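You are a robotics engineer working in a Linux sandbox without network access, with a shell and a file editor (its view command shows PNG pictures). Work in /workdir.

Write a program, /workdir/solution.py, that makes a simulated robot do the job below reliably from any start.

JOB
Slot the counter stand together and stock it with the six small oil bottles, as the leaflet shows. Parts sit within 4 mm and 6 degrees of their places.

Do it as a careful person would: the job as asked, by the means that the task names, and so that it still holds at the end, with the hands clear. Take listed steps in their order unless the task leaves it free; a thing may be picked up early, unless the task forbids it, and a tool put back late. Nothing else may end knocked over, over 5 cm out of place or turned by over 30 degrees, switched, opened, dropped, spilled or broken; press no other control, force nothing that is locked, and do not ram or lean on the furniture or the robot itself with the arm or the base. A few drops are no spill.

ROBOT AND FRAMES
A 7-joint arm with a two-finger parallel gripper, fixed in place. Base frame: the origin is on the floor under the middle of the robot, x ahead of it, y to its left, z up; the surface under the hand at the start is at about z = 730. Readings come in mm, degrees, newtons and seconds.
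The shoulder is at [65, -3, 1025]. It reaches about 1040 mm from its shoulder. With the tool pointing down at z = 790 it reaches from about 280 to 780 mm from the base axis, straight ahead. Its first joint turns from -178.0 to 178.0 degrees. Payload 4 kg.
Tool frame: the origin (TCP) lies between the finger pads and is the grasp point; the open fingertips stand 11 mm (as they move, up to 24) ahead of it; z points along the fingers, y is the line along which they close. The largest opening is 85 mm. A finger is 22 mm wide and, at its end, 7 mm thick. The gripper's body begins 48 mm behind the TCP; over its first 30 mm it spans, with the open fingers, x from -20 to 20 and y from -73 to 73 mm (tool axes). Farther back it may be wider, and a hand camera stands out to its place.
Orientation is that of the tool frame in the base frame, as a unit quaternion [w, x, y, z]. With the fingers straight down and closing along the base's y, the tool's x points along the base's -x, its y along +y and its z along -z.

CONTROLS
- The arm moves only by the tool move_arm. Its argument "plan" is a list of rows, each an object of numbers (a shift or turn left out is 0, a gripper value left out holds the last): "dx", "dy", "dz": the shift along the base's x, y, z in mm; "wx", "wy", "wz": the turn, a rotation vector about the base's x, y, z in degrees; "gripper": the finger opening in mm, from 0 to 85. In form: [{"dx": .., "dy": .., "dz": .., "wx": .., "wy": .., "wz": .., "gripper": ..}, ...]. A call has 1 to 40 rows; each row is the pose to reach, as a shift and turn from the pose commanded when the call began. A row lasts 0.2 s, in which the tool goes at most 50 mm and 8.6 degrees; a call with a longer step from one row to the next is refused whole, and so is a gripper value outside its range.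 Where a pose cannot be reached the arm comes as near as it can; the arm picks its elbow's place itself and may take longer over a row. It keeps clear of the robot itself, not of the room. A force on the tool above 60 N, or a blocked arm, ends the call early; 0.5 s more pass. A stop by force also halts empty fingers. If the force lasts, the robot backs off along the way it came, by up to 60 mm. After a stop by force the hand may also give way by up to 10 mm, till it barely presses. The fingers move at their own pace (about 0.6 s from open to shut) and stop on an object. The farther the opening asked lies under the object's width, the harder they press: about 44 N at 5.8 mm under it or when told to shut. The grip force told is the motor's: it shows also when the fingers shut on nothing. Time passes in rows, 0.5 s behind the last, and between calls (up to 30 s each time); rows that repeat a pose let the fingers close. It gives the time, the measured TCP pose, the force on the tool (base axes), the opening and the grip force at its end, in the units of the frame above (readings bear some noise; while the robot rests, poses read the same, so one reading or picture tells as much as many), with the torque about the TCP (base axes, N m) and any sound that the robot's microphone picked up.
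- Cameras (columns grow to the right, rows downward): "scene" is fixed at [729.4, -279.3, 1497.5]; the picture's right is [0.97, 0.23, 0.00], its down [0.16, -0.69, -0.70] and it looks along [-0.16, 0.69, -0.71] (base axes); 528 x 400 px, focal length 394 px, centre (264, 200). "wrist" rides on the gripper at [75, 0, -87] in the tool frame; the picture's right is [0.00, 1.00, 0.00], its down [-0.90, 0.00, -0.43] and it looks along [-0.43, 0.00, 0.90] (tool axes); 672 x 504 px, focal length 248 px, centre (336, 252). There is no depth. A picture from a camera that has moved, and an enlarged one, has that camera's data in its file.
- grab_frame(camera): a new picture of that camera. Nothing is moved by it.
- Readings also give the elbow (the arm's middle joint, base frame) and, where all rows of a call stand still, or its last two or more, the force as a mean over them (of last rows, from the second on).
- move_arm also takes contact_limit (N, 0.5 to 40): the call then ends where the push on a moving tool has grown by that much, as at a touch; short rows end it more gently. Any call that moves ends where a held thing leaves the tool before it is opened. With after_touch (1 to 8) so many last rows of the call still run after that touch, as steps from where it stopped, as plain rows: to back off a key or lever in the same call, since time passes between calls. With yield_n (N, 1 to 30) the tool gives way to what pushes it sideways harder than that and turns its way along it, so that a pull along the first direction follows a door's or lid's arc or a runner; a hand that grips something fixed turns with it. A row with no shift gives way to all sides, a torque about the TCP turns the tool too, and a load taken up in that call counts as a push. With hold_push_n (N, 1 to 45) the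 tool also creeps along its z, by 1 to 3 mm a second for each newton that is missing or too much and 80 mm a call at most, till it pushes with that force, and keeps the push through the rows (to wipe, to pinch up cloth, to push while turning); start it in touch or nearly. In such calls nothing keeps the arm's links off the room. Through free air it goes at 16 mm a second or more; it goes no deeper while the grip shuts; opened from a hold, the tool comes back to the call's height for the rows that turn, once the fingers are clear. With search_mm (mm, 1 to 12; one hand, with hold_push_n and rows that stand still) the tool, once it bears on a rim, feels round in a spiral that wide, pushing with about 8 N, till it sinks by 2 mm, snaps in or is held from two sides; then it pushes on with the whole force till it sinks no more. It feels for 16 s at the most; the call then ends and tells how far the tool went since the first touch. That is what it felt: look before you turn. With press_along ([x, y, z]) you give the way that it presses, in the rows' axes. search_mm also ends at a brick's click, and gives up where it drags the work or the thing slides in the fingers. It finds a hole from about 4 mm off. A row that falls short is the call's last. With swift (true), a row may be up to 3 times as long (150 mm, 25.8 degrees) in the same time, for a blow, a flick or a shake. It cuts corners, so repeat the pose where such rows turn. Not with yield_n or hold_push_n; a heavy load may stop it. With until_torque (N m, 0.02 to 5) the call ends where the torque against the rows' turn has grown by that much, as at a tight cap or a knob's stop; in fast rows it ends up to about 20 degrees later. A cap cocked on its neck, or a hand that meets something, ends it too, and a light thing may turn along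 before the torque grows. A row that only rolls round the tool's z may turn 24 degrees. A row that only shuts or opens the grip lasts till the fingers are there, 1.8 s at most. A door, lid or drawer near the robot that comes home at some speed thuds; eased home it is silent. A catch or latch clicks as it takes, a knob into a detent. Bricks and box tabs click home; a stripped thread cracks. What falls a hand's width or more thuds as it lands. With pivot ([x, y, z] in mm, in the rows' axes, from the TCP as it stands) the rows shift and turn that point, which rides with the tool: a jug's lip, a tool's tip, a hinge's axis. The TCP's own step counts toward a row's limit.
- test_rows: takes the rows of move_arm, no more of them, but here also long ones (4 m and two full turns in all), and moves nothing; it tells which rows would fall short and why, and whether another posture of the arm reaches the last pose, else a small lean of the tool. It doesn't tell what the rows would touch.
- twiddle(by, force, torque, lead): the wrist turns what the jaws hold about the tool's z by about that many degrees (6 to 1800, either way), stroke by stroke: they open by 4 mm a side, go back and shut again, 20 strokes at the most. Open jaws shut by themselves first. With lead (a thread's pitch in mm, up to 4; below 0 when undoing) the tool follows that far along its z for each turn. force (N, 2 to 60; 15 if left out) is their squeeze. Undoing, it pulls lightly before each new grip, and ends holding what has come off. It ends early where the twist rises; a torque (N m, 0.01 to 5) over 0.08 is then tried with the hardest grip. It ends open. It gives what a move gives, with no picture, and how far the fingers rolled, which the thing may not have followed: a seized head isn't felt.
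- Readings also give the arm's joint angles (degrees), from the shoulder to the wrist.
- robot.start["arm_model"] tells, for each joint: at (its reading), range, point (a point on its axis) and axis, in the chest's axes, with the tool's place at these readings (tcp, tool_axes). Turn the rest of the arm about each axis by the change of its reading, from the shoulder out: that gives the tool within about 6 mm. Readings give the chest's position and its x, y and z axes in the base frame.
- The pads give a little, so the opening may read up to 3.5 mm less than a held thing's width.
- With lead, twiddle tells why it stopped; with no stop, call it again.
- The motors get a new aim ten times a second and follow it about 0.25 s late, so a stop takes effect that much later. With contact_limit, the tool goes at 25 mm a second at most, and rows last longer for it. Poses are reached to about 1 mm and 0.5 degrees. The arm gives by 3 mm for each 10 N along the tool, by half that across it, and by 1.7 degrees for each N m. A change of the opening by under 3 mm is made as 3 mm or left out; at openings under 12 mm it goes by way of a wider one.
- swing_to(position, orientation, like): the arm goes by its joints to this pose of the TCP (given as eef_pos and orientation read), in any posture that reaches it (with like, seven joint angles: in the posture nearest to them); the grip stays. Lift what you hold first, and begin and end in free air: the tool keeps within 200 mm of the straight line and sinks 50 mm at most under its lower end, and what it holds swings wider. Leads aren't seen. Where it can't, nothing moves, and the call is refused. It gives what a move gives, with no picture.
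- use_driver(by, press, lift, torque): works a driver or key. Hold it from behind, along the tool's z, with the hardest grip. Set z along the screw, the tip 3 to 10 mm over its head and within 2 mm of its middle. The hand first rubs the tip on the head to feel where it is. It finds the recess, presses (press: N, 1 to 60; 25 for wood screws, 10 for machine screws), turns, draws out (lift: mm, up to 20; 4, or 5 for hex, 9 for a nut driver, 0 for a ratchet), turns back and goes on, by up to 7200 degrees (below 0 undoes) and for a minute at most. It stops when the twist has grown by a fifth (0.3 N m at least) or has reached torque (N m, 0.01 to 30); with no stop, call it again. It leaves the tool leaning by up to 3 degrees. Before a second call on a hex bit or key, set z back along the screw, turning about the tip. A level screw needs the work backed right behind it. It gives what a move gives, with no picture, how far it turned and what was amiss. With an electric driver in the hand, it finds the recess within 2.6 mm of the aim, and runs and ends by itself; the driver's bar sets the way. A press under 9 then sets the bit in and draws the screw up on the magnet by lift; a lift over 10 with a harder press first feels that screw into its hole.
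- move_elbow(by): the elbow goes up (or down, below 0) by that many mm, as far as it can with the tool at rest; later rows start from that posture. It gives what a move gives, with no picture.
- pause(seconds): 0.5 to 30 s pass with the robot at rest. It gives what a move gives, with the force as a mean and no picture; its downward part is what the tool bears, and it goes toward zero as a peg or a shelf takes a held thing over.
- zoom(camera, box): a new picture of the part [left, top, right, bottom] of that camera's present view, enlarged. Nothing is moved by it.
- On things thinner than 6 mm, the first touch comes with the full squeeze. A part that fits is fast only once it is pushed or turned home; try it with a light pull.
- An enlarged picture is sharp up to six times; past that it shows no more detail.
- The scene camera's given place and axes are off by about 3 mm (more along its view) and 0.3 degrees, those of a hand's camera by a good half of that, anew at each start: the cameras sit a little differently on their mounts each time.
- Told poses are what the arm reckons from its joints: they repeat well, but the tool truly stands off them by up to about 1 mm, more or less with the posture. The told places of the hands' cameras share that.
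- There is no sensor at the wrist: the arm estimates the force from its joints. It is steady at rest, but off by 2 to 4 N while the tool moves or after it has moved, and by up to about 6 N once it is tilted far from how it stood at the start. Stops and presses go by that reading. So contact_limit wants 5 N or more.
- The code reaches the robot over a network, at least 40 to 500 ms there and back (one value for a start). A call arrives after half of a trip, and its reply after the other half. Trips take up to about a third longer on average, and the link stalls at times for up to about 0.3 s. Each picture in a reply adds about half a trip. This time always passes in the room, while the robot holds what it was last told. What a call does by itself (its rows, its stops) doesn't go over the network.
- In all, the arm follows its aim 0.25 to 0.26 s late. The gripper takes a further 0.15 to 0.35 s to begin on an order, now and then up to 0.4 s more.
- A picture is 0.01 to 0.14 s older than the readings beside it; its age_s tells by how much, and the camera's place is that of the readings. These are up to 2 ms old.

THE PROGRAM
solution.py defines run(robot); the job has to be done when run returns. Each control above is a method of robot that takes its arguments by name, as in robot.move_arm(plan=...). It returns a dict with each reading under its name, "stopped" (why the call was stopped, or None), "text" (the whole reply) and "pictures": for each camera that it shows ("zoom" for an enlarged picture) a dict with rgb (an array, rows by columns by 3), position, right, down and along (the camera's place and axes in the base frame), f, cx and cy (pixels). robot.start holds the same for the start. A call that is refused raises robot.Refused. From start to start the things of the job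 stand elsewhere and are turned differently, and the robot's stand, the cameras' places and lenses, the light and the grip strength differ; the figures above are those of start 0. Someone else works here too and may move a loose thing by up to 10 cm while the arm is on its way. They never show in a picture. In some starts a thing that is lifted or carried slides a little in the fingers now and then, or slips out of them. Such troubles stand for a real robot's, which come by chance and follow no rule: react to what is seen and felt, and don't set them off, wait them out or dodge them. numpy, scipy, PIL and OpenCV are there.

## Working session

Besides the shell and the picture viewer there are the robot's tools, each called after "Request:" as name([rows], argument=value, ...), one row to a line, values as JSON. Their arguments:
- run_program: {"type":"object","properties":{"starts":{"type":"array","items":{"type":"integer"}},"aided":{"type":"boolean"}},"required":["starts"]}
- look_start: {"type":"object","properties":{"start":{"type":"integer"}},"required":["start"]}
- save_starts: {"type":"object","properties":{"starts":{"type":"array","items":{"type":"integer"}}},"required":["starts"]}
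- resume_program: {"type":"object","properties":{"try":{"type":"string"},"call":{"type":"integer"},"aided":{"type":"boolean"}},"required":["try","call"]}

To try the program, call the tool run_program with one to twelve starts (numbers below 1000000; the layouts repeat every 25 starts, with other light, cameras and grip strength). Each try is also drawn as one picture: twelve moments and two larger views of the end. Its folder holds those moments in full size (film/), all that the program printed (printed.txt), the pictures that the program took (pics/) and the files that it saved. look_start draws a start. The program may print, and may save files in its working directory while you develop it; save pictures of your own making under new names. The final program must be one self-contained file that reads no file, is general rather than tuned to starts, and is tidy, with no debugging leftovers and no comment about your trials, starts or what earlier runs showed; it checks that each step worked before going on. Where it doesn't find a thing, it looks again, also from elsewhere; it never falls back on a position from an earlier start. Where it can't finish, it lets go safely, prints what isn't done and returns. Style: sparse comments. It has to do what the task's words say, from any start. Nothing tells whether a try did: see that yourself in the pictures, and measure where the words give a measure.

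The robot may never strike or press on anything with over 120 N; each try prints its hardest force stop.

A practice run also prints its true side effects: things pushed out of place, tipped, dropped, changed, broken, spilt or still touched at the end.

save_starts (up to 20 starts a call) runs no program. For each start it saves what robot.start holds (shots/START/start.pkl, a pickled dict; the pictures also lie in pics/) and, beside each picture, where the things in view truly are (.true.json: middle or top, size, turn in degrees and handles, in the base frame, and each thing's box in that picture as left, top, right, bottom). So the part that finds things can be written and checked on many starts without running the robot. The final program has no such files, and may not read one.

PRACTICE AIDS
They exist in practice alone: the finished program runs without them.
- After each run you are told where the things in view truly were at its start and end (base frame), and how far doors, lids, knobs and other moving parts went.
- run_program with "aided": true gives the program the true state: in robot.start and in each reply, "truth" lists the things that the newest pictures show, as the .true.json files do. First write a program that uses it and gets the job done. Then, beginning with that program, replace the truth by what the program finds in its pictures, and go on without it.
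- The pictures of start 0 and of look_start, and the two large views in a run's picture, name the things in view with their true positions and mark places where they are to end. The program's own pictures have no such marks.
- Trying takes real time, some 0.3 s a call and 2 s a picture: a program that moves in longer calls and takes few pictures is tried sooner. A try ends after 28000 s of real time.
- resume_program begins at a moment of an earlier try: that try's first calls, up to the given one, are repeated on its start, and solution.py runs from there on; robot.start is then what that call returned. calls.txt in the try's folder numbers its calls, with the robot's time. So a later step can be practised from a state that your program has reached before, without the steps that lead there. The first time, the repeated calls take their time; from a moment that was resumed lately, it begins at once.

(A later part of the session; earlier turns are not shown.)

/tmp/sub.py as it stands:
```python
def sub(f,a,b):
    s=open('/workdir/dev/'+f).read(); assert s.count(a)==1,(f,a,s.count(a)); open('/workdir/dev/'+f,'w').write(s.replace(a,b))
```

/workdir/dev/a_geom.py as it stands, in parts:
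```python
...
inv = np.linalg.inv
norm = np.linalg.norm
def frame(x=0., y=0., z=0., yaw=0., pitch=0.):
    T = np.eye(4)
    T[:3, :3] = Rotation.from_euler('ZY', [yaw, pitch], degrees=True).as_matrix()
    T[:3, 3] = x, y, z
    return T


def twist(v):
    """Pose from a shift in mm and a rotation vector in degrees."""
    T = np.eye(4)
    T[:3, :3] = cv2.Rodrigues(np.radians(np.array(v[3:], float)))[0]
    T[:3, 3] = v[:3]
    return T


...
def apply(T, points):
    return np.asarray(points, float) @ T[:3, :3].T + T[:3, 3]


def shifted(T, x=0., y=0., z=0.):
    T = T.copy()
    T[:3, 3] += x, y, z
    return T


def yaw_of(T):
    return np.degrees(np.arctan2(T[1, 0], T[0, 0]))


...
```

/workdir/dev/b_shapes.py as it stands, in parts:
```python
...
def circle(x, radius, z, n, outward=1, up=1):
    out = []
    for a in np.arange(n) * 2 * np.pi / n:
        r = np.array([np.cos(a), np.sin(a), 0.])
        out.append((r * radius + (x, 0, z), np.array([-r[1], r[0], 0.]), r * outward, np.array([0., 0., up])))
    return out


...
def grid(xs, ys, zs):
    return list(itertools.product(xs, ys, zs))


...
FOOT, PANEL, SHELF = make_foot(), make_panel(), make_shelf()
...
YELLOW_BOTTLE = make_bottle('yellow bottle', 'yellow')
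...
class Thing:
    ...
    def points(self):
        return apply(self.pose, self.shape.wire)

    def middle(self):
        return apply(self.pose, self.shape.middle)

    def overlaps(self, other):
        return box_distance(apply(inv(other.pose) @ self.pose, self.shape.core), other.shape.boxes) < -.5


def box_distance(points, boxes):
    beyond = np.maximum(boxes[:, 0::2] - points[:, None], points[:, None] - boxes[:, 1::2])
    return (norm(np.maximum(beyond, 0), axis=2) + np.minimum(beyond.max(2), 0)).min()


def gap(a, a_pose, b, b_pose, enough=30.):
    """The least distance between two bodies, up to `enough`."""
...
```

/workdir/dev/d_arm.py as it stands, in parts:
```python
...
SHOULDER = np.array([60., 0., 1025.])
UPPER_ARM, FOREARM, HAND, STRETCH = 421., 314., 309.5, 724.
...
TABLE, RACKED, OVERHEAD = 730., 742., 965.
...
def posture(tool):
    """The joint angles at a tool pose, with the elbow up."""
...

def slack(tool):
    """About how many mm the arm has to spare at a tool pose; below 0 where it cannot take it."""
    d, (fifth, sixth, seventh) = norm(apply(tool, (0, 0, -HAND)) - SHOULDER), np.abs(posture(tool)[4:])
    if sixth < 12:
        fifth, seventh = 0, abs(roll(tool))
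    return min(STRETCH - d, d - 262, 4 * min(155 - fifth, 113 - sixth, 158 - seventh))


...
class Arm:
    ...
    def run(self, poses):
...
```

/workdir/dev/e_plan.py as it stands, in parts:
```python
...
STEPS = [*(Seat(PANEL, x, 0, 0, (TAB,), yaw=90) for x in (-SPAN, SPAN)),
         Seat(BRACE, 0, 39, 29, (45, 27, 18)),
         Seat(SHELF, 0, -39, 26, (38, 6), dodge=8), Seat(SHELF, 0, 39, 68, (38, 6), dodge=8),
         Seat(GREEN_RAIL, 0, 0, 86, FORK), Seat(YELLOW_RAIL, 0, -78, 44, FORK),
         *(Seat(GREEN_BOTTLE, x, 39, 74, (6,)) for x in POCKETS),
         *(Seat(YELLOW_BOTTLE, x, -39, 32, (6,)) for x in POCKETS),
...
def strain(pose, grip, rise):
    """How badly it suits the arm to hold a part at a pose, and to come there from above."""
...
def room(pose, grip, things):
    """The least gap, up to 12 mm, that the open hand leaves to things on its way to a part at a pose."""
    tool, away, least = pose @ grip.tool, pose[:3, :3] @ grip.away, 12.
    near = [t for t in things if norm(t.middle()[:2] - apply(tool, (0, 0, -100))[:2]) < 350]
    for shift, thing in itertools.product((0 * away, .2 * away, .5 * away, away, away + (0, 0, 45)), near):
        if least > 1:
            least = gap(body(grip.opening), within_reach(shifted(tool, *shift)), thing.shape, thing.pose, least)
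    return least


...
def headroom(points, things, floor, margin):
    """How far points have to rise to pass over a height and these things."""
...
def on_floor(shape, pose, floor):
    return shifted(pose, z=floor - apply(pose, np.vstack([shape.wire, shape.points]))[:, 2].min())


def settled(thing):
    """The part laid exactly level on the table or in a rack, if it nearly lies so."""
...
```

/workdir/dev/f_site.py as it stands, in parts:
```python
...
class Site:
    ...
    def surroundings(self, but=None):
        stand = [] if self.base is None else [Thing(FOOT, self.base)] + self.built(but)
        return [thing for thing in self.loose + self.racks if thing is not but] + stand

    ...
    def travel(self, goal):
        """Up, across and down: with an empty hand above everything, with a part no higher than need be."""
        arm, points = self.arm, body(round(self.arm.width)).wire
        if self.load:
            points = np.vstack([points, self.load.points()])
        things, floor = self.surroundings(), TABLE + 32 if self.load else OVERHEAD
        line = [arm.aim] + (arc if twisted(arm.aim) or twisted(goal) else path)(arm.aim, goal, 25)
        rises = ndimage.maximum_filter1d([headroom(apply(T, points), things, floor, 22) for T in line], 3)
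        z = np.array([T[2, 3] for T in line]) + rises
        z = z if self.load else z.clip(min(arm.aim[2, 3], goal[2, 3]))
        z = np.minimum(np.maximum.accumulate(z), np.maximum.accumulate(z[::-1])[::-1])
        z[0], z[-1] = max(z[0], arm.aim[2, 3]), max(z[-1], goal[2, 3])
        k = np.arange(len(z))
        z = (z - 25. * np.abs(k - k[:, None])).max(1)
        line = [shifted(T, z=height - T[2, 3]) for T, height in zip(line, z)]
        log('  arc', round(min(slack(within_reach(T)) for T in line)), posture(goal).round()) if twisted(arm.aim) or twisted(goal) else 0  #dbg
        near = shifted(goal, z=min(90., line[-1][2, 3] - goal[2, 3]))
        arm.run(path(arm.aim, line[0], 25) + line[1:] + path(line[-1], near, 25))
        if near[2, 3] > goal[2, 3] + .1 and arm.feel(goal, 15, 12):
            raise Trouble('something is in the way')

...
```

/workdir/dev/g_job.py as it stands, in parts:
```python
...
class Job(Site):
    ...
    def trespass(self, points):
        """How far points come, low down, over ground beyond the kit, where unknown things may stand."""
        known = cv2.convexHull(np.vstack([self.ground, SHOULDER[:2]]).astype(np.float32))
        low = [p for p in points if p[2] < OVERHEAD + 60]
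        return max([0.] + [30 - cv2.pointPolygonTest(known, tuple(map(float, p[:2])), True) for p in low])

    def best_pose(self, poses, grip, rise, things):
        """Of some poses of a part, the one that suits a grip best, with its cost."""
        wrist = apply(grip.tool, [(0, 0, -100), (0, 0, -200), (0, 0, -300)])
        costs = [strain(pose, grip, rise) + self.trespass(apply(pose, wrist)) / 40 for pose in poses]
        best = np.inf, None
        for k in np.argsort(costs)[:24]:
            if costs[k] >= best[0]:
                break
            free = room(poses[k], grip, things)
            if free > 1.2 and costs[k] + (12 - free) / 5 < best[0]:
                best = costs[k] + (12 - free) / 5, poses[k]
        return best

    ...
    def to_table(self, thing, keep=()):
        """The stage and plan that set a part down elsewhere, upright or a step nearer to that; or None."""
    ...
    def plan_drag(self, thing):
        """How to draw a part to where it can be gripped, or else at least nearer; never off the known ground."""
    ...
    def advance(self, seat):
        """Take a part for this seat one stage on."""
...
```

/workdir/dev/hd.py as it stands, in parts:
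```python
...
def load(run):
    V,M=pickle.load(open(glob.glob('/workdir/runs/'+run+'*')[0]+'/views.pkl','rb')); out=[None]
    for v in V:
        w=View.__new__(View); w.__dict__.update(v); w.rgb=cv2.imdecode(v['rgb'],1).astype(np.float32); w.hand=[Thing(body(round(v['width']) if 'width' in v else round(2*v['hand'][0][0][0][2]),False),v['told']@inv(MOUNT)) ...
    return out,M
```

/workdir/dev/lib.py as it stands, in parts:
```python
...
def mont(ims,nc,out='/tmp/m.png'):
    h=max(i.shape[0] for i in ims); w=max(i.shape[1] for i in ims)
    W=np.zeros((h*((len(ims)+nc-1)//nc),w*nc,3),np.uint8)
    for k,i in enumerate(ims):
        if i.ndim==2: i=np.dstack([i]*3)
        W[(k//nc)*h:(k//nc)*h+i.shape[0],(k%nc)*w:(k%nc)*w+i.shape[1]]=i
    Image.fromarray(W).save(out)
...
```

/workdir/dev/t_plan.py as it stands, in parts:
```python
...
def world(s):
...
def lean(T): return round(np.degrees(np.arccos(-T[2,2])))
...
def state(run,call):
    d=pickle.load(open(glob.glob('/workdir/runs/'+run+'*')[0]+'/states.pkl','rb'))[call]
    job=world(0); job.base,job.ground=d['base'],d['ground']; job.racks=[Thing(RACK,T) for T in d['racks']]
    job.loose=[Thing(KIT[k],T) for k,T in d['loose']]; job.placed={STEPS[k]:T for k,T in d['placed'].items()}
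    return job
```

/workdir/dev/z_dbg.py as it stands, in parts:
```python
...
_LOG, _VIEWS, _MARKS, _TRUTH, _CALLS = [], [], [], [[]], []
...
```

View /workdir/runs/043_start103/film.png

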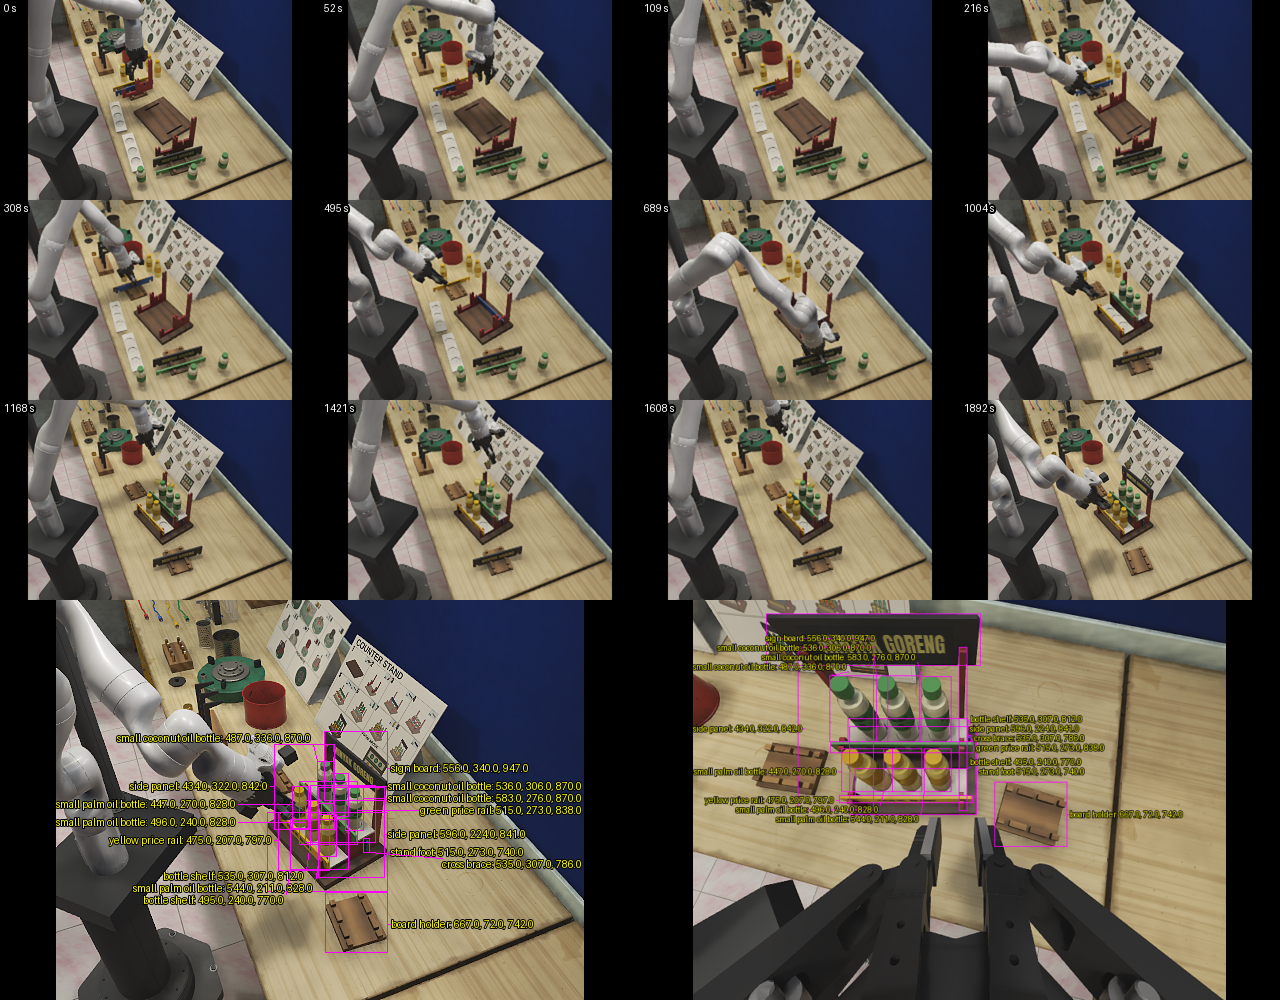

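```bash
cd /workdir; cat dev/t_flow.py | head -60; cat dev/mkres.py dev/p_resume.py; python -c "
import pickle; print(list(pickle.load(open('runs/043_start103/states.pkl','rb'))))"
```

```text
# dry run of the whole plan; python t_flow.py FIRST LAST [N moved variants]
import sys
_a=sys.argv[1:]; __name__='x'
exec(open('/workdir/dev/t_plan.py').read().replace("    for _ in range(20):\n        if not workable(job.base,8): job.base=job.base@frame(y=-8)\n",""))
def flow(job):
    out=[]
    def handle(thing,seat,stage,grip,pose,place):
        out.append(f"{stage[0]}{lean(grip.tool)}" if stage=='seat' else f"[{stage} {thing.shape.name} {thing.middle()[:2].round()}>{apply(place,thing.shape.middle)[:2].round()}]")
        job.loose.remove(thing)
        if stage=='seat': job.placed[seat]=seat.pose
        else: job.loose.append(Thing(thing.shape,place))
    def drag(thing):
        g,pull,_=job.plan_drag(thing); out.append(f"[DRAG {thing.shape.name} {pull.round()}]"); thing.pose=shifted(thing.pose,*pull)
    job.handle,job.drag,job.doubted=handle,drag,None
    for _ in range(5):
        if workable(job.base,3): break
        rim,tool,pull,way=job.plan_pull(); cost=_LOG[-1].split()[-1]
        c=way and job.to_table(way[0],[Thing(FOOT,shifted(job.base,*pull))])
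        if c: handle(way[0],None,*c); continue
        out.append(f"pull{norm(pull):.0f}({float(cost):.0f}){'HIT' if way else ''}"); job.base=shifted(job.base,*pull)
    for seat in STEPS:
        if not any(t.shape is seat.shape for t in job.loose): job.placed[seat]=seat.pose; out.append('-'); continue
        for k in range(5):
            try: job.advance(seat)
            except Trouble as e: out.append(f'FAIL {e}'); break
            if seat in job.placed: break
        if seat not in job.placed:
            out.append('FAIL '+seat.shape.name); job.loose.remove(next(t for t in job.loose if t.shape is seat.shape)); job.placed[seat]=seat.pose
    return ' '.join(out)
n=int(_a[2]) if len(_a)>2 else 0
for s in range(int(_a[0]),int(_a[1])+1):
    if not n:
        t0=time.time(); print(s,flow(world(s)),round(time.time()-t0),flush=True)
    for v in range(n):
        job=world(s); rng=np.random.default_rng(1000*s+v)
        for _ in range(200):
            t=rng.choice([t for t in job.loose if t.shape is SHELF or t.shape.rounds]); a=rng.uniform(0,6.3); d=rng.uniform(50,100)
            P=shifted(t.pose,d*np.cos(a),d*np.sin(a))@frame(yaw=rng.uniform(-20,20))
            if min(gap(t.shape,P,o.shape,o.pose) for o in job.surroundings(t))>8 and cv2.pointPolygonTest(job.ground,tuple(map(float,P[:2,3])),True)>-20: break
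        t.pose=P; r=flow(job)
        if '[' in r or 'FAIL' in r or 'HIT' in r: print(s,v,t.shape.name,P[:2,3].round(),r,flush=True)
import sys,pickle,glob,re
d=glob.glob('/workdir/runs/'+sys.argv[1]+'*')[0]
S=pickle.load(open(d+'/states.pkl','rb')); st=S[int(sys.argv[2])]
V,_=pickle.load(open(d+'/views.pkl','rb'))
lens=[float(v) for v in re.findall(r'lens \[(.*?)\]',open(d+'/log.txt').read())[-1].split()[:6]]
open('/workdir/dev/p_state.py','w').write(f"_STATE={pickle.dumps(st)!r}\n_LENS={lens}\n_WOOD={[float(v) for v in V[-1]['wood']]}\n")
print(sorted(S))
def _work_from(self):
    import re
    d = pickle.loads(_STATE)
    self.base, self.ground = d['base'], d['ground']
    self.racks = [Thing(RACK, T) for T in d['racks']]
    self.loose = [Thing(KIT[k], T) for k, T in d['loose']]
    self.placed = {STEPS[k]: T for k, T in d['placed'].items()}
    self.lens, self.wood = twist(_LENS), np.array(_WOOD)
_init0 = Job.__init__
def _init(self, robot):
    robot.start = dict(robot.grab_frame(camera='wrist'), **{k: v for k, v in robot.pause(seconds=.5).items() if k != 'pictures'})
    _init0(self, robot)
Job.__init__ = _init
Job.find_foot = _work_from
_stock0 = Job.take_stock
def _stock(self):
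    Job.take_stock = _stock0
Job.take_stock = _stock
[51, 82, 113, 152, 209, 242, 276, 309, 342, 370, 398, 426, 454, 482, 551, 631, 712, 762, 790]
```

```bash
cd /workdir; cat dev/t_plan.py | head -50; cat dev/t_tumble.py
```

```text
exec(open('/workdir/dev/lib.py').read()); exec(src('a_geom.py','b_shapes.py','c_vision.py','d_arm.py','e_plan.py','f_site.py','g_job.py','z_dbg.py'))
def world(s):
    d=json.load(open(f'/workdir/shots/{s}/pics/000_scene.true.json'))
    tr=d if isinstance(d,list) else d.get('things',d)
    it=truth_items(tr); base=[p for m,p in it if m is FOOT][0]
    if [t for t in tr if t['name']=='stand foot'][0]['size'][0]<200: base=base@frame(yaw=90)
    if abs(wrap(yaw_of(base)+90-bearing(base)))>90: base=base@frame(yaw=180)
    job=Job.__new__(Job); job.base=base; job.loose=[Thing(m,p) for m,p in it if m is not FOOT]; job.racks=[]; job.placed={}; job.load=None
    job.tries=collections.Counter(); job.failed=collections.Counter(); job.chance=np.random.default_rng(s)
    for t in job.loose: job.note_rack(t)
    job.ground=cv2.convexHull(np.vstack([t.points() for t in job.surroundings()])[:, :2].astype(np.float32))[:,0]
    for _ in range(20):
        if not workable(job.base,8): job.base=job.base@frame(y=-8)
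    return job
def lean(T): return round(np.degrees(np.arccos(-T[2,2])))
if __name__=='__main__':
    rng=np.random.default_rng(0)
    for s in range(12):
        job=world(s); out=[]; t0=time.time()
        for seat in STEPS:
            c=[t for t in job.loose if t.shape is seat.shape]
            if not c: out.append('-'); job.placed[seat]=seat.pose; continue
            th=min(c,key=lambda t: norm(t.middle()-(job.base@seat.pose)[:3,3]))
            try:
                st,g,pose,place=job.choose(th,seat); out.append(f"{st[0]}{lean(g.tool)}/{_LOG[-1].split()[-1]}")
            except TypeError: out.append('FAIL'+str(blocked(th,UP,job.surroundings(th))))
            job.loose.remove(th); job.placed[seat]=seat.pose
        print(s,len(job.racks),' '.join(out),round(time.time()-t0))
def load_views(run,idx):
    V,M=pickle.load(open(glob.glob('/workdir/runs/'+run+'*')[0]+'/views.pkl','rb')); out=[]
    for i in idx:
        d=V[i-1]; v=View.__new__(View); v.rgb=cv2.imdecode(d['rgb'],1).astype(np.float32); v.index=0
        for k in ('told','pose','f','centre','wood'): setattr(v,k,d[k])
        v.hand=[Thing(body(round(d['width']),False),d['told']@inv(MOUNT))]; out.append(v)
    return out,V[idx[0]-1]['base']
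def state(run,call):
    d=pickle.load(open(glob.glob('/workdir/runs/'+run+'*')[0]+'/states.pkl','rb'))[call]
    job=world(0); job.base,job.ground=d['base'],d['ground']; job.racks=[Thing(RACK,T) for T in d['racks']]
    job.loose=[Thing(KIT[k],T) for k,T in d['loose']]; job.placed={STEPS[k]:T for k,T in d['placed'].items()}
    return job
__name__='x'
exec(open('/workdir/dev/t_plan.py').read())
k=int(sys.argv[1]); rng=np.random.default_rng(k); stats=collections.Counter()
for s in range(12):
  out=[]; t0=time.time()
  for rep in range(int(sys.argv[2])):
    job=world(s); seat=STEPS[k]; shape=seat.shape
    for st in STEPS[:k]:
        c=[t for t in job.loose if t.shape is st.shape]
        if c: job.loose.remove(c[0])
        job.placed[st]=st.pose
    th=[t for t in job.loose if t.shape is shape][0]; home=th.middle()
    while True:
        t=rng.random(); p=home*t+(1-t)*job.base[:3,3]+rng.normal(0,70,3)
        th.pose=on_floor(shape,frame(*p,rng.uniform(0,360))@twist((0,0,0,rng.choice((-90,90))*(shape is not SHELF),0,0))@frame(*-shape.middle),TABLE)
        if all(gap(shape,th.pose,o.shape,o.pose)>1 and not th.overlaps(o) for o in job.surroundings(th)) and cv2.pointPolygonTest(job.ground,tuple(map(float,th.middle()[:2])),True)>-20: break
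    th.pose=settled(th).pose; seq=''
    for _ in range(7):
        try:
            ch=job.choose(th,seat)
            if not ch:
                g,pull,press=job.plan_drag(th); th.pose=shifted(th.pose,*pull); seq+='D' if press else 'R'; continue
            stage,g,pose,place=ch
        except Trouble:
            seq+='X'
            if len(sys.argv)>3:
                oth=job.surroundings(th); ps=[(room(th.pose@t,g,oth),th.pose@t,g) for g in grips(shape) for t in turns(shape) if np.isfinite(strain(th.pose@t,g,25))]
                T=inv(job.base)@th.pose
                if ps:
                    r,p,g=max(ps,key=lambda x:x[0]); print('   ',len(ps),round(r,1),apply(T,shape.middle).round(),[(o.shape.name,round(float(room(p,g,[o])),1),round(float(gap(shape,p,o.shape,o.pose)))) for o in oth if room(p,g,[o])<2])
                else: print('    none',apply(T,shape.middle).round())
            break
        c=_LOG[-1].split()[-1]
        if stage=='seat': seq+='S'; break
        seq+=f"{stage[0] if stage=='end' or place[2,2]>.9 else 'f'}{float(c):.0f}"
        if stage=='end':
            tool=place@g.tool; n=place[:3,1]*np.sign(place[:3,1]@tool[:3,2]); pv=apply(place,shape.middle)-(0,0,107)
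            place=twist(np.r_[pv,21*np.cross((0,0,1),n)])@frame(*-pv)@place
        th.pose=place
    out.append(seq); stats[seq[-1]]+=1
  print(s,' '.join(out),round(time.time()-t0),flush=True)
print(stats)
```

```bash
cd /workdir; python - <<'EOF'
exec(open('/tmp/sub.py').read())
sub('d_arm.py','''def slack(tool):''','''def forearm(tool):
    """Points along the forearm's axis at a tool pose. The arm swings its elbow from the top toward the hand's back."""
    wrist = apply(tool, (0, 0, -HAND))
    d = norm(SHOULDER - wrist)
    axis, along = (SHOULDER - wrist) / d, (d * d + FOREARM ** 2 - UPPER_ARM ** 2) / (2 * d)
    up, back = (v - (v @ axis) * axis for v in (np.array([0., 0., 1.]), -tool[:3, 2]))
    back = back + max(.1, -(back @ up) / (up @ up)) * up
    ways = np.array([way / norm(way) for way in (up, up / norm(up) + back / norm(back), back)])
    elbows = wrist + along * axis + np.sqrt(max(FOREARM ** 2 - along ** 2, 0)) * ways
    return np.linspace(wrist, elbows, 8).reshape(-1, 3)


def slack(tool):''')
EOF
cat > dev/t_tumble.py <<'EOF'
# dry run for a fallen part: t_tumble.py SEAT REPS
import sys
_a=sys.argv[1:]; __name__='x'
exec(open('/workdir/dev/t_plan.py').read())
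def risk(job,tool,thing):
    f=forearm(tool); c=min(box_distance(apply(inv(t.pose),f),t.shape.boxes) for t in job.surroundings(thing))
    w=apply(tool,[(0,0,-100),(0,0,-200),(0,0,-300)])
    return c, job.trespass(w)-job.trespass(tool[None,:3,3])
def dry(job,seat):
    out=[]; bad=[0,0]
    def handle(thing,seat,stage,grip,pose,place):
        r=[risk(job,T@grip.tool,thing) for T in (pose,place)]; c=min(x[0] for x in r); t=max(x[1] for x in r)
        bad[0]|=c<50; bad[1]|=t>60
        out.append(('S' if stage=='seat' else 'e' if stage=='end' else 'u' if place[2,2]>.9 else 'f')+(f'c{c:.0f}' if c<50 else '')+(f't{t:.0f}' if t>60 else ''))
        job.loose.remove(thing)
        if stage=='seat': job.placed[seat]=seat.pose; return
        if stage=='end':
            tool=place@grip.tool; n=place[:3,1]*np.sign(place[:3,1]@tool[:3,2]); pv=apply(place,thing.shape.middle)-(0,0,107)
            place=twist(np.r_[pv,21*np.cross((0,0,1),n)])@frame(*-pv)@place
        job.loose.append(Thing(thing.shape,place))
    def drag(thing):
        g,pull,press=job.plan_drag(thing); out.append('D' if press else 'R'); thing.pose=shifted(thing.pose,*pull)
    job.handle,job.drag,job.doubted=handle,drag,None
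    for _ in range(8):
        try: job.advance(seat)
        except Trouble: out.append('X'); break
        if seat in job.placed: break
    return ''.join(out),bad
if _a[0]=='state':
    job=state(_a[1],int(_a[2])); seat=next(s for s in STEPS if s not in job.placed)
    for _ in range(4):
        j=state(_a[1],int(_a[2])); j.chance=np.random.default_rng(_); print(dry(j,seat))
    sys.exit()
k=int(_a[0]); rng=np.random.default_rng(k); stats=collections.Counter()
for s in range(int(_a[2]) if len(_a)>2 else 12):
  out=[]; t0=time.time()
  for rep in range(int(_a[1])):
    job=world(s); seat=STEPS[k]; shape=seat.shape
    for st in STEPS[:k]:
        c=[t for t in job.loose if t.shape is st.shape]
        if c: job.loose.remove(c[0])
        job.placed[st]=st.pose
    ths=[t for t in job.loose if t.shape is shape]
    if not ths: continue
    th=ths[0]; home=th.middle(); job.loose=[t for t in job.loose if t not in ths[1:]]
    while True:
        t=rng.random(); p=home*t+(1-t)*job.base[:3,3]+rng.normal(0,70,3)
        th.pose=on_floor(shape,frame(*p,rng.uniform(0,360))@twist((0,0,0,rng.choice((-90,90))*(shape is not SHELF),0,0))@frame(*-shape.middle),TABLE)
        if all(gap(shape,th.pose,o.shape,o.pose)>1 and not th.overlaps(o) for o in job.surroundings(th)) and cv2.pointPolygonTest(job.ground,tuple(map(float,th.middle()[:2])),True)>-20: break
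    th.pose=settled(th).pose
    seq,bad=dry(job,seat); out.append(seq); stats['done']+=seat in job.placed; stats['n']+=1; stats['forearm']+=bad[0]; stats['trespass']+=bad[1]; stats['stages']+=sum(c in 'SeufDR' for c in seq)
  print(s,' '.join(out),round(time.time()-t0),flush=True)
print(dict(stats))
EOF
export OMP_NUM_THREADS=1; python dev/t_tumble.py state 043_start103 551; (timeout 500 python dev/t_tumble.py 12 4 > /tmp/t12.txt &) ; timeout 500 python dev/t_tumble.py 9 4 > /tmp/t9.txt; sleep 5; cat /tmp/t12.txt /tmp/t9.txt
```

```text
('uS', [np.int64(0), 0])
('uS', [np.int64(0), 0])
('uS', [np.int64(0), 0])
('uS', [np.int64(0), 0])
0 ut82S uS ut214S uS 3
1 fut193S uS uS ffut70S 4
2 uS uS uS uS 2
3 uS ut125S uS uS 3
4 uS fuS uS ut63S 2
5 fut106S uS uS fut106S 3
6 uS uS uS fuS 3
7 uS uS uS uS 2
8 ut84S uS uS ut69S 3
9 uS uS uS uS 2
10 uS uS uS uS 3
11 uS uS uS uS 2
{'done': 48, 'n': 48, 'forearm': np.int64(0), 'trespass': 10, 'stages': 103}
0 uS uS uS ut80S 4
1 ffuS fuS uS uS 4
2 Dfffut115S ut139S fuS uS 5
3 uS ut209S fut189S uS 2
4 RRDDDDDD uS uS DDfut131S 8
5 fut195S ut117S uS ut117S 2
6 uS ffuS fuS ffuS 5
7 uS uS fuS fuS 3
8 uS ut96S uS fuS 3
9 uS ut249S uS uS 3
10 uS DDDDDDDD fuS DuS 9
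11 uS uS uS uS 3
{'done': 46, 'n': 48, 'forearm': np.int64(0), 'trespass': 11, 'stages': 131}
```

```bash
cd /workdir; cat > /tmp/a.py <<'EOF'
import sys
__name__='x'
exec(open('/workdir/dev/t_plan.py').read())
job=state('043_start103',551)
print('base',job.base[:3,3],yaw_of(job.base),'ground',job.ground.round().tolist())
for j in ([22.7, 89.1, -57.8, 45.3, -9.7, 83.4, 112.6],[24.6, 94.8, -77.7, 32.5, 11.5, 97.9, 105.9],[91.9, 92.8, 54.2, 33.4, 8.3, 97.1, -116.1]):
    E=frame(*SHOULDER,yaw=j[0],pitch=j[1])@frame(z=UPPER_ARM,yaw=-j[2],pitch=j[3]); W=E@frame(z=FOREARM,yaw=-j[4],pitch=j[5]); T=W@frame(z=HAND,yaw=180-j[6])
    pts=np.linspace(E[:3,3],W[:3,3],12); f=forearm(T)
    print('elbow',E[:3,3].round(),'wrist',W[:3,3].round(),'tcp',T[:3,3].round(),'model elbows',f[-3:].round().tolist())
    print('  true',sorted((round(box_distance(apply(inv(t.pose),pts),t.shape.boxes)),t.shape.name) for t in job.surroundings())[:2],'model',sorted((round(box_distance(apply(inv(t.pose),f),t.shape.boxes)),t.shape.name) for t in job.surroundings())[:2], 'tresp',job.trespass(apply(T,[(0,0,-100),(0,0,-200),(0,0,-300)])),job.trespass(pts))
EOF
python /tmp/a.py
```

```text
base [515.24 273.86 730.  ] -31.161735528312306 ground [[874.0, 111.0], [869.0, 119.0], [366.0, 601.0], [359.0, 605.0], [291.0, 634.0], [279.0, 634.0], [272.0, 629.0], [172.0, 489.0], [168.0, 482.0], [168.0, 470.0], [181.0, 355.0], [205.0, 267.0], [281.0, 177.0], [312.0, 140.0], [329.0, 120.0], [340.0, 106.0], [510.0, -58.0], [553.0, -98.0], [561.0, -103.0], [573.0, -103.0], [760.0, -12.0], [767.0, -7.0], [869.0, 92.0], [874.0, 99.0]]
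elbow [ 448.  162. 1032.] wrist [581. 423. 916.] tcp [318. 561. 830.] model elbows [[382.0, 261.0, 1098.0], [425.0, 202.0, 1077.0], [451.0, 157.0, 1022.0]]
  true [(31, 'green bottle'), (45, 'green bottle')] model [(32, 'green bottle'), (48, 'green bottle')] tresp 47.559098824139326 50.06503883514711
elbow [441. 175. 990.] wrist [610. 433. 932.] tcp [335. 540. 840.] model elbows [[389.0, 259.0, 1071.0], [419.0, 218.0, 1057.0], [438.0, 186.0, 1019.0]]
  true [(29, 'green bottle'), (49, 'green bottle')] model [(41, 'green bottle'), (56, 'green bottle')] tresp 74.32078256474765 77.78569884924697
elbow [  46.  420. 1004.] wrist [178. 682. 891.] tcp [399. 485. 800.] model elbows [[131.0, 414.0, 1049.0], [81.0, 420.0, 1035.0], [42.0, 420.0, 999.0]]
  true [(246, 'rack'), (273, 'yellow bottle')] model [(243, 'rack'), (271, 'yellow bottle')] tresp 127.73029879215609 136.76126429035244
```

```bash
cd /workdir; cat > /tmp/a.py <<'EOF'
import sys
__name__='x'
exec(open('/workdir/dev/t_plan.py').read())
for seed in range(8):
    job=state('043_start103',551); job.chance=np.random.default_rng(seed)
    th=[t for t in job.loose if t.shape is YELLOW_BOTTLE][0]
    st,g,pose,place=job.to_table(th); T=place@g.tool; f=forearm(T)
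    print(th.middle().round(),st,lean(g.tool),lean(pose@g.tool),place[:3,3].round(),apply(T,(0,0,-HAND)).round(),posture(T).round(),_LOG[-1],min(box_distance(apply(inv(t.pose),f),t.shape.boxes) for t in job.surroundings(th)).round(), round(job.trespass(apply(T,[(0,0,-100),(0,0,-200),(0,0,-300)]))))
EOF
python /tmp/a.py; grep -B3 -E 'stage aside yellow' runs/043_start103/log.txt | cut -c1-150
```

```text
[424. 520. 749.] aside 78 19 [360. 174. 730.] [559. -75. 910.] [ -9.  65.   0.  92. -42.  95. -15.] [0|0]   plan 9.8 136.0 0
[424. 520. 749.] aside 78 19 [295. 264. 730.] [510.  29. 910.] [  4.  63.   0. 103. -50.  87. -11.] [0|0]   plan 9.9 136.0 0
[424. 520. 749.] aside 78 19 [375. 164. 730.] [265. 463. 910.] [66. 66.  0. 91. 43. 95. 16.] [0|0]   plan 9.8 156.0 0
[424. 520. 749.] aside 75 21 [415. 454. 730.] [183. 663. 869.] [  80.   86.    0.   40.   58.  105. -134.] [0|0]   plan 9.9 222.0 113
[424. 520. 749.] aside 75 21 [300. 564. 730.] [585. 435. 869.] [ 40.  88.   0.  36. -63. 102. 130.] [0|0]   plan 9.5 15.0 59
[424. 520. 749.] aside 78 19 [435. 119. 730.] [256. 382. 910.] [ 63.  63.   0. 107.  60.  83.   9.] [0|0]   plan 10.4 156.0 0
[424. 520. 749.] aside 78 19 [295. 259. 730.] [508.  22. 910.] [  3.  63.   0. 103. -49.  87. -10.] [0|0]   plan 9.9 136.0 0
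[424. 520. 749.] aside 90 15 [510.  64. 730.] [211. 191. 841.] [ 52.  79.   0. 134. 103.  98. 148.] [0|0]   plan 9.9 174.0 0
[123|551]   sits yellow bottle [ 0.33 -0.03  0.91  0.47 -0.13  0.  ] 0.86 
[123|551]   lean [1.0, 0.4] 
[123|551]   plan 9.0
[123|551] stage aside yellow bottle 2
--
[142|631]   sits yellow bottle [ 0.35 -0.09  1.1   0.56 -0.15  0.  ] 0.84 
[142|631]   lean [1.0, 0.4] 
[142|631]   plan 9.4
[142|631] stage aside yellow bottle 3
--
[161|712]   sits yellow bottle [ 0.5  -0.08  1.27  0.62 -0.23  0.  ] 0.85 
[161|712]   lean [0.9, 0.3] 
[161|712]   plan 10.1
[161|712] stage aside yellow bottle 4
```

```bash
cd /workdir; python - <<'EOF'
exec(open('/tmp/sub.py').read())
sub('g_job.py','''    def best_pose(self, poses, grip, rise, things):
        """Of some poses of a part, the one that suits a grip best, with its cost."""
        wrist = apply(grip.tool, [(0, 0, -100), (0, 0, -200), (0, 0, -300)])
        costs = [strain(pose, grip, rise) + self.trespass(apply(pose, wrist)) / 40 for pose in poses]
''','''    def venture(self, tool):
        """The cost of the hand's trespass at a pose; a low wrist has to stay over known ground."""
        tip, *hand = apply(tool, grid([0], [0], (0, -100, -200, -300)))
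        far = self.trespass(hand)
        return np.inf if hand[-1][2] < OVERHEAD - 15 and far > self.trespass([tip]) + 45 else far / 40

    def best_pose(self, poses, grip, rise, things):
        """Of some poses of a part, the one that suits a grip best, with its cost."""
        costs = [strain(pose, grip, rise) + self.venture(pose @ grip.tool) for pose in poses]
''')
sub('e_plan.py','''    """The least gap, up to 12 mm, that the open hand leaves to things on its way to a part at a pose."""
    tool, away, least = pose @ grip.tool, pose[:3, :3] @ grip.away, 12.
''','''    """The least gap, up to 12 mm, that forearm and open hand leave to things on the way to a part at a pose."""
    tool, away = pose @ grip.tool, pose[:3, :3] @ grip.away
    axis = forearm(tool)
    least = min([12.] + [box_distance(apply(inv(t.pose), axis), t.shape.boxes) - 60 for t in things])
''')
sub('f_site.py','''        rises = ndimage.maximum_filter1d([headroom(apply(T, points), things, floor, 22) for T in line], 3)
''','''        rises = [max(headroom(apply(T, points), things, floor, 22), OVERHEAD + 45 - apply(T, (0, 0, -HAND))[2])
                 for T in line]
        rises = ndimage.maximum_filter1d(rises, 3)
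''')
EOF
export OMP_NUM_THREADS=1; python /tmp/a.py; (timeout 500 python dev/t_tumble.py 12 4 > /tmp/t12.txt &) ; timeout 500 python dev/t_tumble.py 9 4 > /tmp/t9.txt; sleep 5; cat /tmp/t12.txt /tmp/t9.txt
```

```text
[424. 520. 749.] aside 78 19 [360. 174. 730.] [559. -75. 910.] [ -9.  65.   0.  92. -42.  95. -15.] [0|0]   plan 9.8 136.0 0
[424. 520. 749.] aside 78 19 [295. 264. 730.] [510.  29. 910.] [  4.  63.   0. 103. -50.  87. -11.] [0|0]   plan 9.9 136.0 0
[424. 520. 749.] aside 78 19 [375. 164. 730.] [265. 463. 910.] [66. 66.  0. 91. 43. 95. 16.] [0|0]   plan 9.8 156.0 0
[424. 520. 749.] aside 78 19 [405. 144. 730.] [246. 420. 910.] [ 66.  63.   0. 101.  52.  87.  12.] [0|0]   plan 9.9 156.0 0
[424. 520. 749.] aside 78 19 [425. 119. 730.] [262. 392. 910.] [ 63.  63.   0. 105.  57.  85.  10.] [0|0]   plan 10.0 156.0 0
[424. 520. 749.] aside 78 19 [435. 119. 730.] [256. 382. 910.] [ 63.  63.   0. 107.  60.  83.   9.] [0|0]   plan 10.4 156.0 0
[424. 520. 749.] aside 78 19 [295. 259. 730.] [508.  22. 910.] [  3.  63.   0. 103. -49.  87. -10.] [0|0]   plan 9.9 136.0 0
[424. 520. 749.] aside 90 15 [510.  64. 730.] [211. 191. 841.] [ 52.  79.   0. 134. 103.  98. 148.] [0|0]   plan 9.9 174.0 0
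0 ut82S fuS fuS uS 5
1 ffuS uS uS ffuS 5
2 uS uS uS uS 2
3 uS uS uS uS 3
4 uS fuS uS uS 3
5 ffuS uS uS ffuS 4
6 fuS uS uS fuS 4
7 uS uS uS uS 2
8 ut84S uS uS ut69S 3
9 uS uS uS uS 2
10 uS uS uS uS 3
11 uS uS uS uS 2
{'done': 48, 'n': 48, 'forearm': np.int64(0), 'trespass': 3, 'stages': 109}
0 uS uS uS ut80S 4
1 ffuS fuS uS uS 4
2 DfffuS fuS fuS uS 6
3 uS fuS ffuS uS 4
4 RRDDDDDD uS uS DDffuS 9
5 ffuS fuS uS fuS 5
6 uS ffuS fuS ffuS 5
7 uS uS fuS fuS 4
8 uS fuS uS fuS 4
9 uS fuS uS uS 3
10 uS DDDDDDDD fuS DuS 10
11 uS uS uS uS 3
{'done': 46, 'n': 48, 'forearm': np.int64(0), 'trespass': 1, 'stages': 140}
```

```bash
cd /workdir; export OMP_NUM_THREADS=1; (for k in 2 13 0; do timeout 280 python dev/t_tumble.py $k 3 > /tmp/t$k.txt; done &) ; for k in 5 1 3; do timeout 190 python dev/t_tumble.py $k 3 > /tmp/t$k.txt; done; sleep 3; for k in 0 1 2 3 5 13; do echo "== $k"; cat /tmp/t$k.txt | sed 's/^[0-9]* //; s/ [0-9]*$//' | tr '\n' ' '; echo; done
```

```text
== 0

== 1
DuuuuS DuuS DuuuuS uuuuuuuu uS DuS uS Duuuuuuu uuuuuuuu uuuuuuuu ut67uuuuuuu Duuuuuuu uuuuuuuu uuuuuuuu DDDDDDDD DDuS Duuuuuuu DDDDDDDD DuS X uuuuuS X uS uS DDDDDDDD uuuuuuuu uuuuuuuu DDDDDDDD Duuuuuuu DDDDDDDD DDDDDDDD DDX ut126S 
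== 2
X DfffffDe X DeuuS euS Dfeut112S DeuS DDDDDfff DDfeuS DDeuS DDDDDDDD X X eut67S Deut67S Deut110S euS DeuuuS euS DDDDDDDD euS euS DDDDeuS DeuS et71uS euS euS DDDDDDDD DDDDDDDD DeuS DDeuS DeuS DDDDDDDD X DDeuS DDDDDDDD {'done': 23, 'n': 36, 'forearm': np.int64(0), 'trespass': 5, 'stages': 159} 
== 3
S S S S S S S S S S S S uuS S S uDS S S S S S S uS S S S S S S S S S S S S S {'done': 36, 'n': 36, 'forearm': np.int64(0), 'trespass': 0, 'stages': 41} 
== 5
Det149uS feuS DfeuS feuS X eut112S DfeuS euS DeuS DeuS DDDDDDeu euS feuS feut66S euS euS euS X euS DeuS DDDDDDDD DeuS DeuS euS DeuS euS euS DDDDDDDD Deut65S X euS DeuS DDDDDDDD DDX feuS DeuS {'done': 28, 'n': 36, 'forearm': np.int64(0), 'trespass': 4, 'stages': 137} 
== 13
et146uS DfeuS euS et77uS X fffeuS et123uS euS et141uS et73uS et118uS euS DDDDDDDD DfeuS DDDDDDDD DDDDDDDD et71uS DDDDDDDD euS et61uS euS cat: /tmp/t0.txt: No such file or directory
```

```bash
cd /workdir; pkill -f t_tumble; for f in runs/03[0-9]* runs/04*; do n=$(grep -c 'slipped' $f/log.txt 2>/dev/null); [ "${n:-0}" != 0 ] && echo "$(basename $f) $(grep 'slipped' $f/log.txt | sed "s/.*fingers ('//; s/', array(\[.*, */ /; s/\..*//" | tr '\n' ';') $(tail -2 $f/printed.txt | grep -o '[0-9]* done') $(grep -c '^_drop\|X DROP' $f/log.txt)"; done; ls -d runs/03[0-9]* runs/04* | sed 's/.*start//' | tr '\n' ' '
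```

```text
030_start29 green bottle 812;yellow bottle 809; 14 done 0
033_start33 sign board 925; 11 done 6
035_start29 yellow bottle 811; 14 done 7
036_start58 cross brace 882;yellow bottle 811; 14 done 0
036_start59 green bottle 865; 14 done 0
039_start13 yellow bottle 811; 14 done 0
043_start103 shelf 760;yellow bottle 915; 14 done 0
27 29 31 32 33 34 29 31 33 34 35 36 26 27 28 35 27 29 31 33 26 27 28 30 34 35 25 29 31 32 33 50 57 58 59 60 61 0 61 12 13 14 15 16 17 13 18 19 20 21 22 39 100 101 102 103 104 105 
```

```bash
cd /workdir; export OMP_NUM_THREADS=1; rm -rf /tmp/old; mkdir /tmp/old; cp dev/*.py /tmp/old/; cp /tmp/dev_bak10/{e_plan,g_job}.py /tmp/old/; sed -i "s#/workdir/dev/#/tmp/old/#g" /tmp/old/{lib,t_plan,t_tumble}.py; (timeout 280 python /tmp/old/t_tumble.py 2 3 > /tmp/o2.txt; timeout 280 python /tmp/old/t_tumble.py 13 3 > /tmp/o13.txt) & timeout 200 python /tmp/old/t_tumble.py 5 3 > /tmp/o5.txt; timeout 340 python /tmp/old/t_tumble.py 1 3 > /tmp/o1.txt; wait; for k in 1 2 5 13; do echo "== $k"; cat /tmp/o$k.txt | sed 's/^[0-9]* //; s/ [0-9]*$//' | tr '\n' ' '; echo; done
```

```text
== 1
DuuuuS DuuS DuuuuS uuuuuuuu uS DuS uS Duuuuuuu uuuuuuuu uuuuuuuu ut67uuuuuuu Duuuuuuu uuuuuuuu uuuuuuuu DDDDDDDD DDuS Duuuuuuu DDDDDDDD DuS X uuuuuS X uS uS DDDDDDDD uuuuuuuu uuuuuuuu DDDDDDDD Duuuuuuu DDDDDDDD DDDDDDDD DDDDuuuu ut126S DDDDDDDD Dut75S DDDDDDDD {'done': 13, 'n': 36, 'forearm': np.int64(0), 'trespass': 3, 'stages': 213} 
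== 2
X DfffffDe X DeuuS euS Dfeut110S DeuS DDDDDfff DDfeuS DDeuS DDDDDDDD X X eut67S Deut67S Deut113S euS DeuuuS euS DDDDDDDD euS euS DDDDeuS DeuS et71uS eut148S euS DDDDDDDD DDDDDDDD DeuS DDeuS DeuS DDDDDDDD X DDeuS DDDDDDDD {'done': 23, 'n': 36, 'forearm': np.int64(0), 'trespass': 6, 'stages': 159} 
== 5
Det149uS feuS DfeuS feuS X eut109S DfeuS euS DeuS DeuS DDDDDDeu euS feuS et80uS euS euS euS X euS DeuS DDDDDDDD DeuS DeuS euS DeuS eut147S euS DDDDDDDD Deut63S X euS DeuS DDDDDDDD DDX feuS DeuS {'done': 28, 'n': 36, 'forearm': np.int64(0), 'trespass': 5, 'stages': 136} 
== 13
et146uS DfeuS euS et77uS X fffeuS et123uS euS et141uS et73uS et118uS euS DDDDDDDD DeuS DDDDDDDD DDDDDDDD et71uS DDDDDDDD et61uS et61uS euS et66uS et90uS et76uS eut155S DDet77uS DDDDfeuS et87uS eut170S eut70S euS euS euS euS euS euS {'done': 31, 'n': 36, 'forearm': np.int64(0), 'trespass': 17, 'stages': 138} 
```

```bash
cd /workdir; export OMP_NUM_THREADS=1; python - <<'EOF'
s=open('/workdir/dev/t_tumble.py').read()
s=s.replace("        job.loose.remove(thing)\n        if stage=='seat'","        if thing.shape is not seat.shape: out[-1]='o'\n        if V: print('   ',stage,thing.shape.name,apply(inv(job.base),thing.middle()).round(),lean(pose@grip.tool),'>',apply(inv(job.base)@place,thing.shape.middle).round(),round(yaw_of(inv(job.base)@place)),lean(place@grip.tool))\n        job.loose.remove(thing)\n        if stage=='seat'")
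s=s.replace("out.append('D' if press else 'R');","out.append('D' if press else 'R'); V and print('    drag',thing.shape.name,apply(inv(job.base),thing.middle()).round(),round(yaw_of(inv(job.base)@thing.pose)),(pull@job.base[:3,:3]).round());")
s=s.replace("def risk","V=os.environ.get('V')\ndef risk")
s=s.replace("    seq,bad=dry(job,seat);","    if V and V!=f'{s},{rep}': continue\n    seq,bad=dry(job,seat); V and plot(job,th0,V);")
s=s.replace("    th.pose=settled(th).pose\n","    th.pose=settled(th).pose; th0=Thing(shape,th.pose); job.chance=np.random.default_rng(rep)\n")
s=s.replace("if _a[0]=='state'","""def plot(job,th0,name):
    im=np.full((420,560,3),255,np.uint8); px=lambda p:(apply(inv(job.base),p)[:,:2]*(.5,-.5)+(280,150)).astype(np.int32)
    cv2.polylines(im,[px(np.c_[job.ground,np.full(len(job.ground),730)])],True,(180,180,180))
    C=[(120,70,20),(255,0,0),(0,0,255),(0,160,0),(220,200,0),(0,0,0),(150,150,150)]
    for t in job.surroundings():
        for p in px(t.points()): cv2.circle(im,tuple(p),1,C[t.shape.colour],-1)
    for p in px(th0.points()): cv2.circle(im,tuple(p),1,(255,0,255),-1)
    cv2.circle(im,tuple(px(SHOULDER[None])[0]),6,(0,0,0),-1); cv2.putText(im,name,(3,14),0,.5,(0,0,0))
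    Image.fromarray(im).save(f'/tmp/p_{name}.png')
if _a[0]=='state'""")
s=s.replace("  print(s,' '.join(out)","  out and print(s,' '.join(out)").replace("'SeufDR'","'SeufDRo'")
open('/workdir/dev/t_tumble.py','w').write(s)
EOF
(V=1,0 python dev/t_tumble.py 1 3 2; V=2,1 python dev/t_tumble.py 1 3 3; V=4,2 python dev/t_tumble.py 1 3 5 )> /tmp/a.txt & (V=3,0 python dev/t_tumble.py 1 3 4;  V=5,2 python dev/t_tumble.py 1 3 6; V=6,1 python dev/t_tumble.py 1 3 7) > /tmp/b.txt; wait; cat /tmp/a.txt /tmp/b.txt | grep -v done
```

```text
    aside side panel [116. 192.   4.] 30 > [ 97. 154. 104.] -167 60
    aside side panel [ 97. 154. 104.] 60 > [-334.  111.  104.] -131 60
    aside side panel [-334.  111.  104.] 60 > [-10. 155. 104.] -160 60
    aside side panel [-10. 155. 104.] 60 > [110. 145. 104.] -165 60
    aside side panel [110. 145. 104.] 60 > [-149.  182.  104.] 155 60
    seat side panel [-149.  182.  104.] 26 > [ 95.   0. 112.] 90 26
1 uuuuuS 5
    drag side panel [258. 105.   4.] 5 [15.  4.  0.]
    aside side panel [273. 108.   4.] 22 > [-175.  -67.  104.] -82 68
    aside side panel [-175.  -67.  104.] 60 > [182.  86. 104.] -105 60
    aside side panel [182.  86. 104.] 60 > [158.  60. 104.] -95 60
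    aside side panel [158.  60. 104.] 60 > [155.  -5. 104.] -94 60
    aside side panel [155.  -5. 104.] 60 > [157.   6. 104.] -94 60
    aside side panel [157.   6. 104.] 60 > [164.  68. 103.] -95 60
    aside side panel [164.  68. 104.] 60 > [168.  23. 103.] -103 60
2 Duuuuuuu 7
    drag side panel [-197.  169.    4.] -168 [ 43. -14.   0.]
    drag side panel [-154.  155.    4.] -168 [-15.  -0.   0.]
    drag side panel [-169.  154.    4.] -168 [ 2. 15.  0.]
    drag side panel [-167.  169.    4.] -168 [15.  0.  0.]
    drag side panel [-152.  170.    4.] -168 [ -2. -15.   0.]
    drag side panel [-154.  155.    4.] -168 [ -7. -13.   0.]
    drag side panel [-162.  142.    4.] -168 [-3. 15.  0.]
    drag side panel [-165.  156.    4.] -168 [ 7. 13.  0.]
4 DDDDDDDD 9
    aside side panel [213. 107.   4.] 38 > [-172.   -4.  104.] 75 52
    seat side panel [-172.   -4.  104.] 26 > [ 95.   0. 112.] 90 26
3 uS 3
    drag side panel [158. 205.   4.] -31 [-14.  -5.   0.]
    drag side panel [144. 200.   4.] -31 [-12.  -9.   0.]
    drag side panel [132. 190.   4.] -31 [-99. -34.   0.]
    drag side panel [ 33. 157.   4.] -31 [-15.   0.   0.]
    drag side panel [ 18. 157.   4.] -31 [15. -0.  0.]
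    drag side panel [ 33. 157.   4.] -31 [15. -0.  0.]
    drag side panel [ 48. 156.   4.] -31 [45. -1.  0.]
    drag side panel [ 93. 155.   4.] -31 [-15.   0.   0.]
5 DDDDDDDD 9
6 X 5
```

```bash
cd /workdir; export OMP_NUM_THREADS=1; rm -f /tmp/p_*.png; python dev/t_tumble.py 2 3 > /tmp/t2.txt & python dev/t_tumble.py 5 3 > /tmp/t5.txt; wait; cat /tmp/t2.txt /tmp/t5.txt; python - <<'EOF'
import subprocess,os,glob
exec(open('/workdir/dev/lib.py').read())
import numpy as np
from concurrent.futures import ThreadPoolExecutor
jobs=[]
for l in open('/tmp/t2.txt'):
    w=l.split()
    if w[0].isdigit():
        jobs+=[(int(w[0]),r) for r,x in enumerate(w[1:-1]) if not x.endswith('S')]
def f(j): subprocess.run(['python','dev/t_tumble.py','2','3',str(j[0]+1)],env=dict(os.environ,V=f'{j[0]},{j[1]}'),capture_output=True)
list(ThreadPoolExecutor(2).map(f,jobs[:12]))
mont([np.array(Image.open(p))[:330,60:500] for p in sorted(glob.glob('/tmp/p_*.png'))],4)
EOF
```

```text
0 X Dffet148uS X 5
1 DeuuS euS Dfffffff 13
2 DeuS DDDDeut126S DDfeuS 11
3 DDDDDDDD DDDDDet141uS X 24
4 X eut67S Deut67S 3
5 DeuuS euS DeuuuuS 14
6 euS DDDDDDDD euS 11
7 euS DDDDDDDD DeuS 12
8 et71uS euS euS 3
9 DDDDDDDD DDDDDDDD Deut70S 18
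10 DDeuS DeuS DDDX 11
11 X DDeuS DDDDDDDD 39
{'done': 23, 'n': 36, 'forearm': np.int64(0), 'trespass': 7, 'stages': 160}
0 Det149uS fet149uS DfeuS 6
1 feut112S X eut112S 3
2 DfeuS euS DeuS 6
3 DeuS DDDDDDDD euS 12
4 feuS feut66S euS 4
5 euS euS X 2
6 euS Det65uS DDDDDDDD 9
7 DeuS DeuS euS 5
8 DeuS euS euS 4
9 DDDDDDDD Dfeut65S X 12
10 euS DeuS DDDDDDDD 10
11 DDX feuS DeuS 6
{'done': 28, 'n': 36, 'forearm': np.int64(0), 'trespass': 7, 'stages': 138}
```

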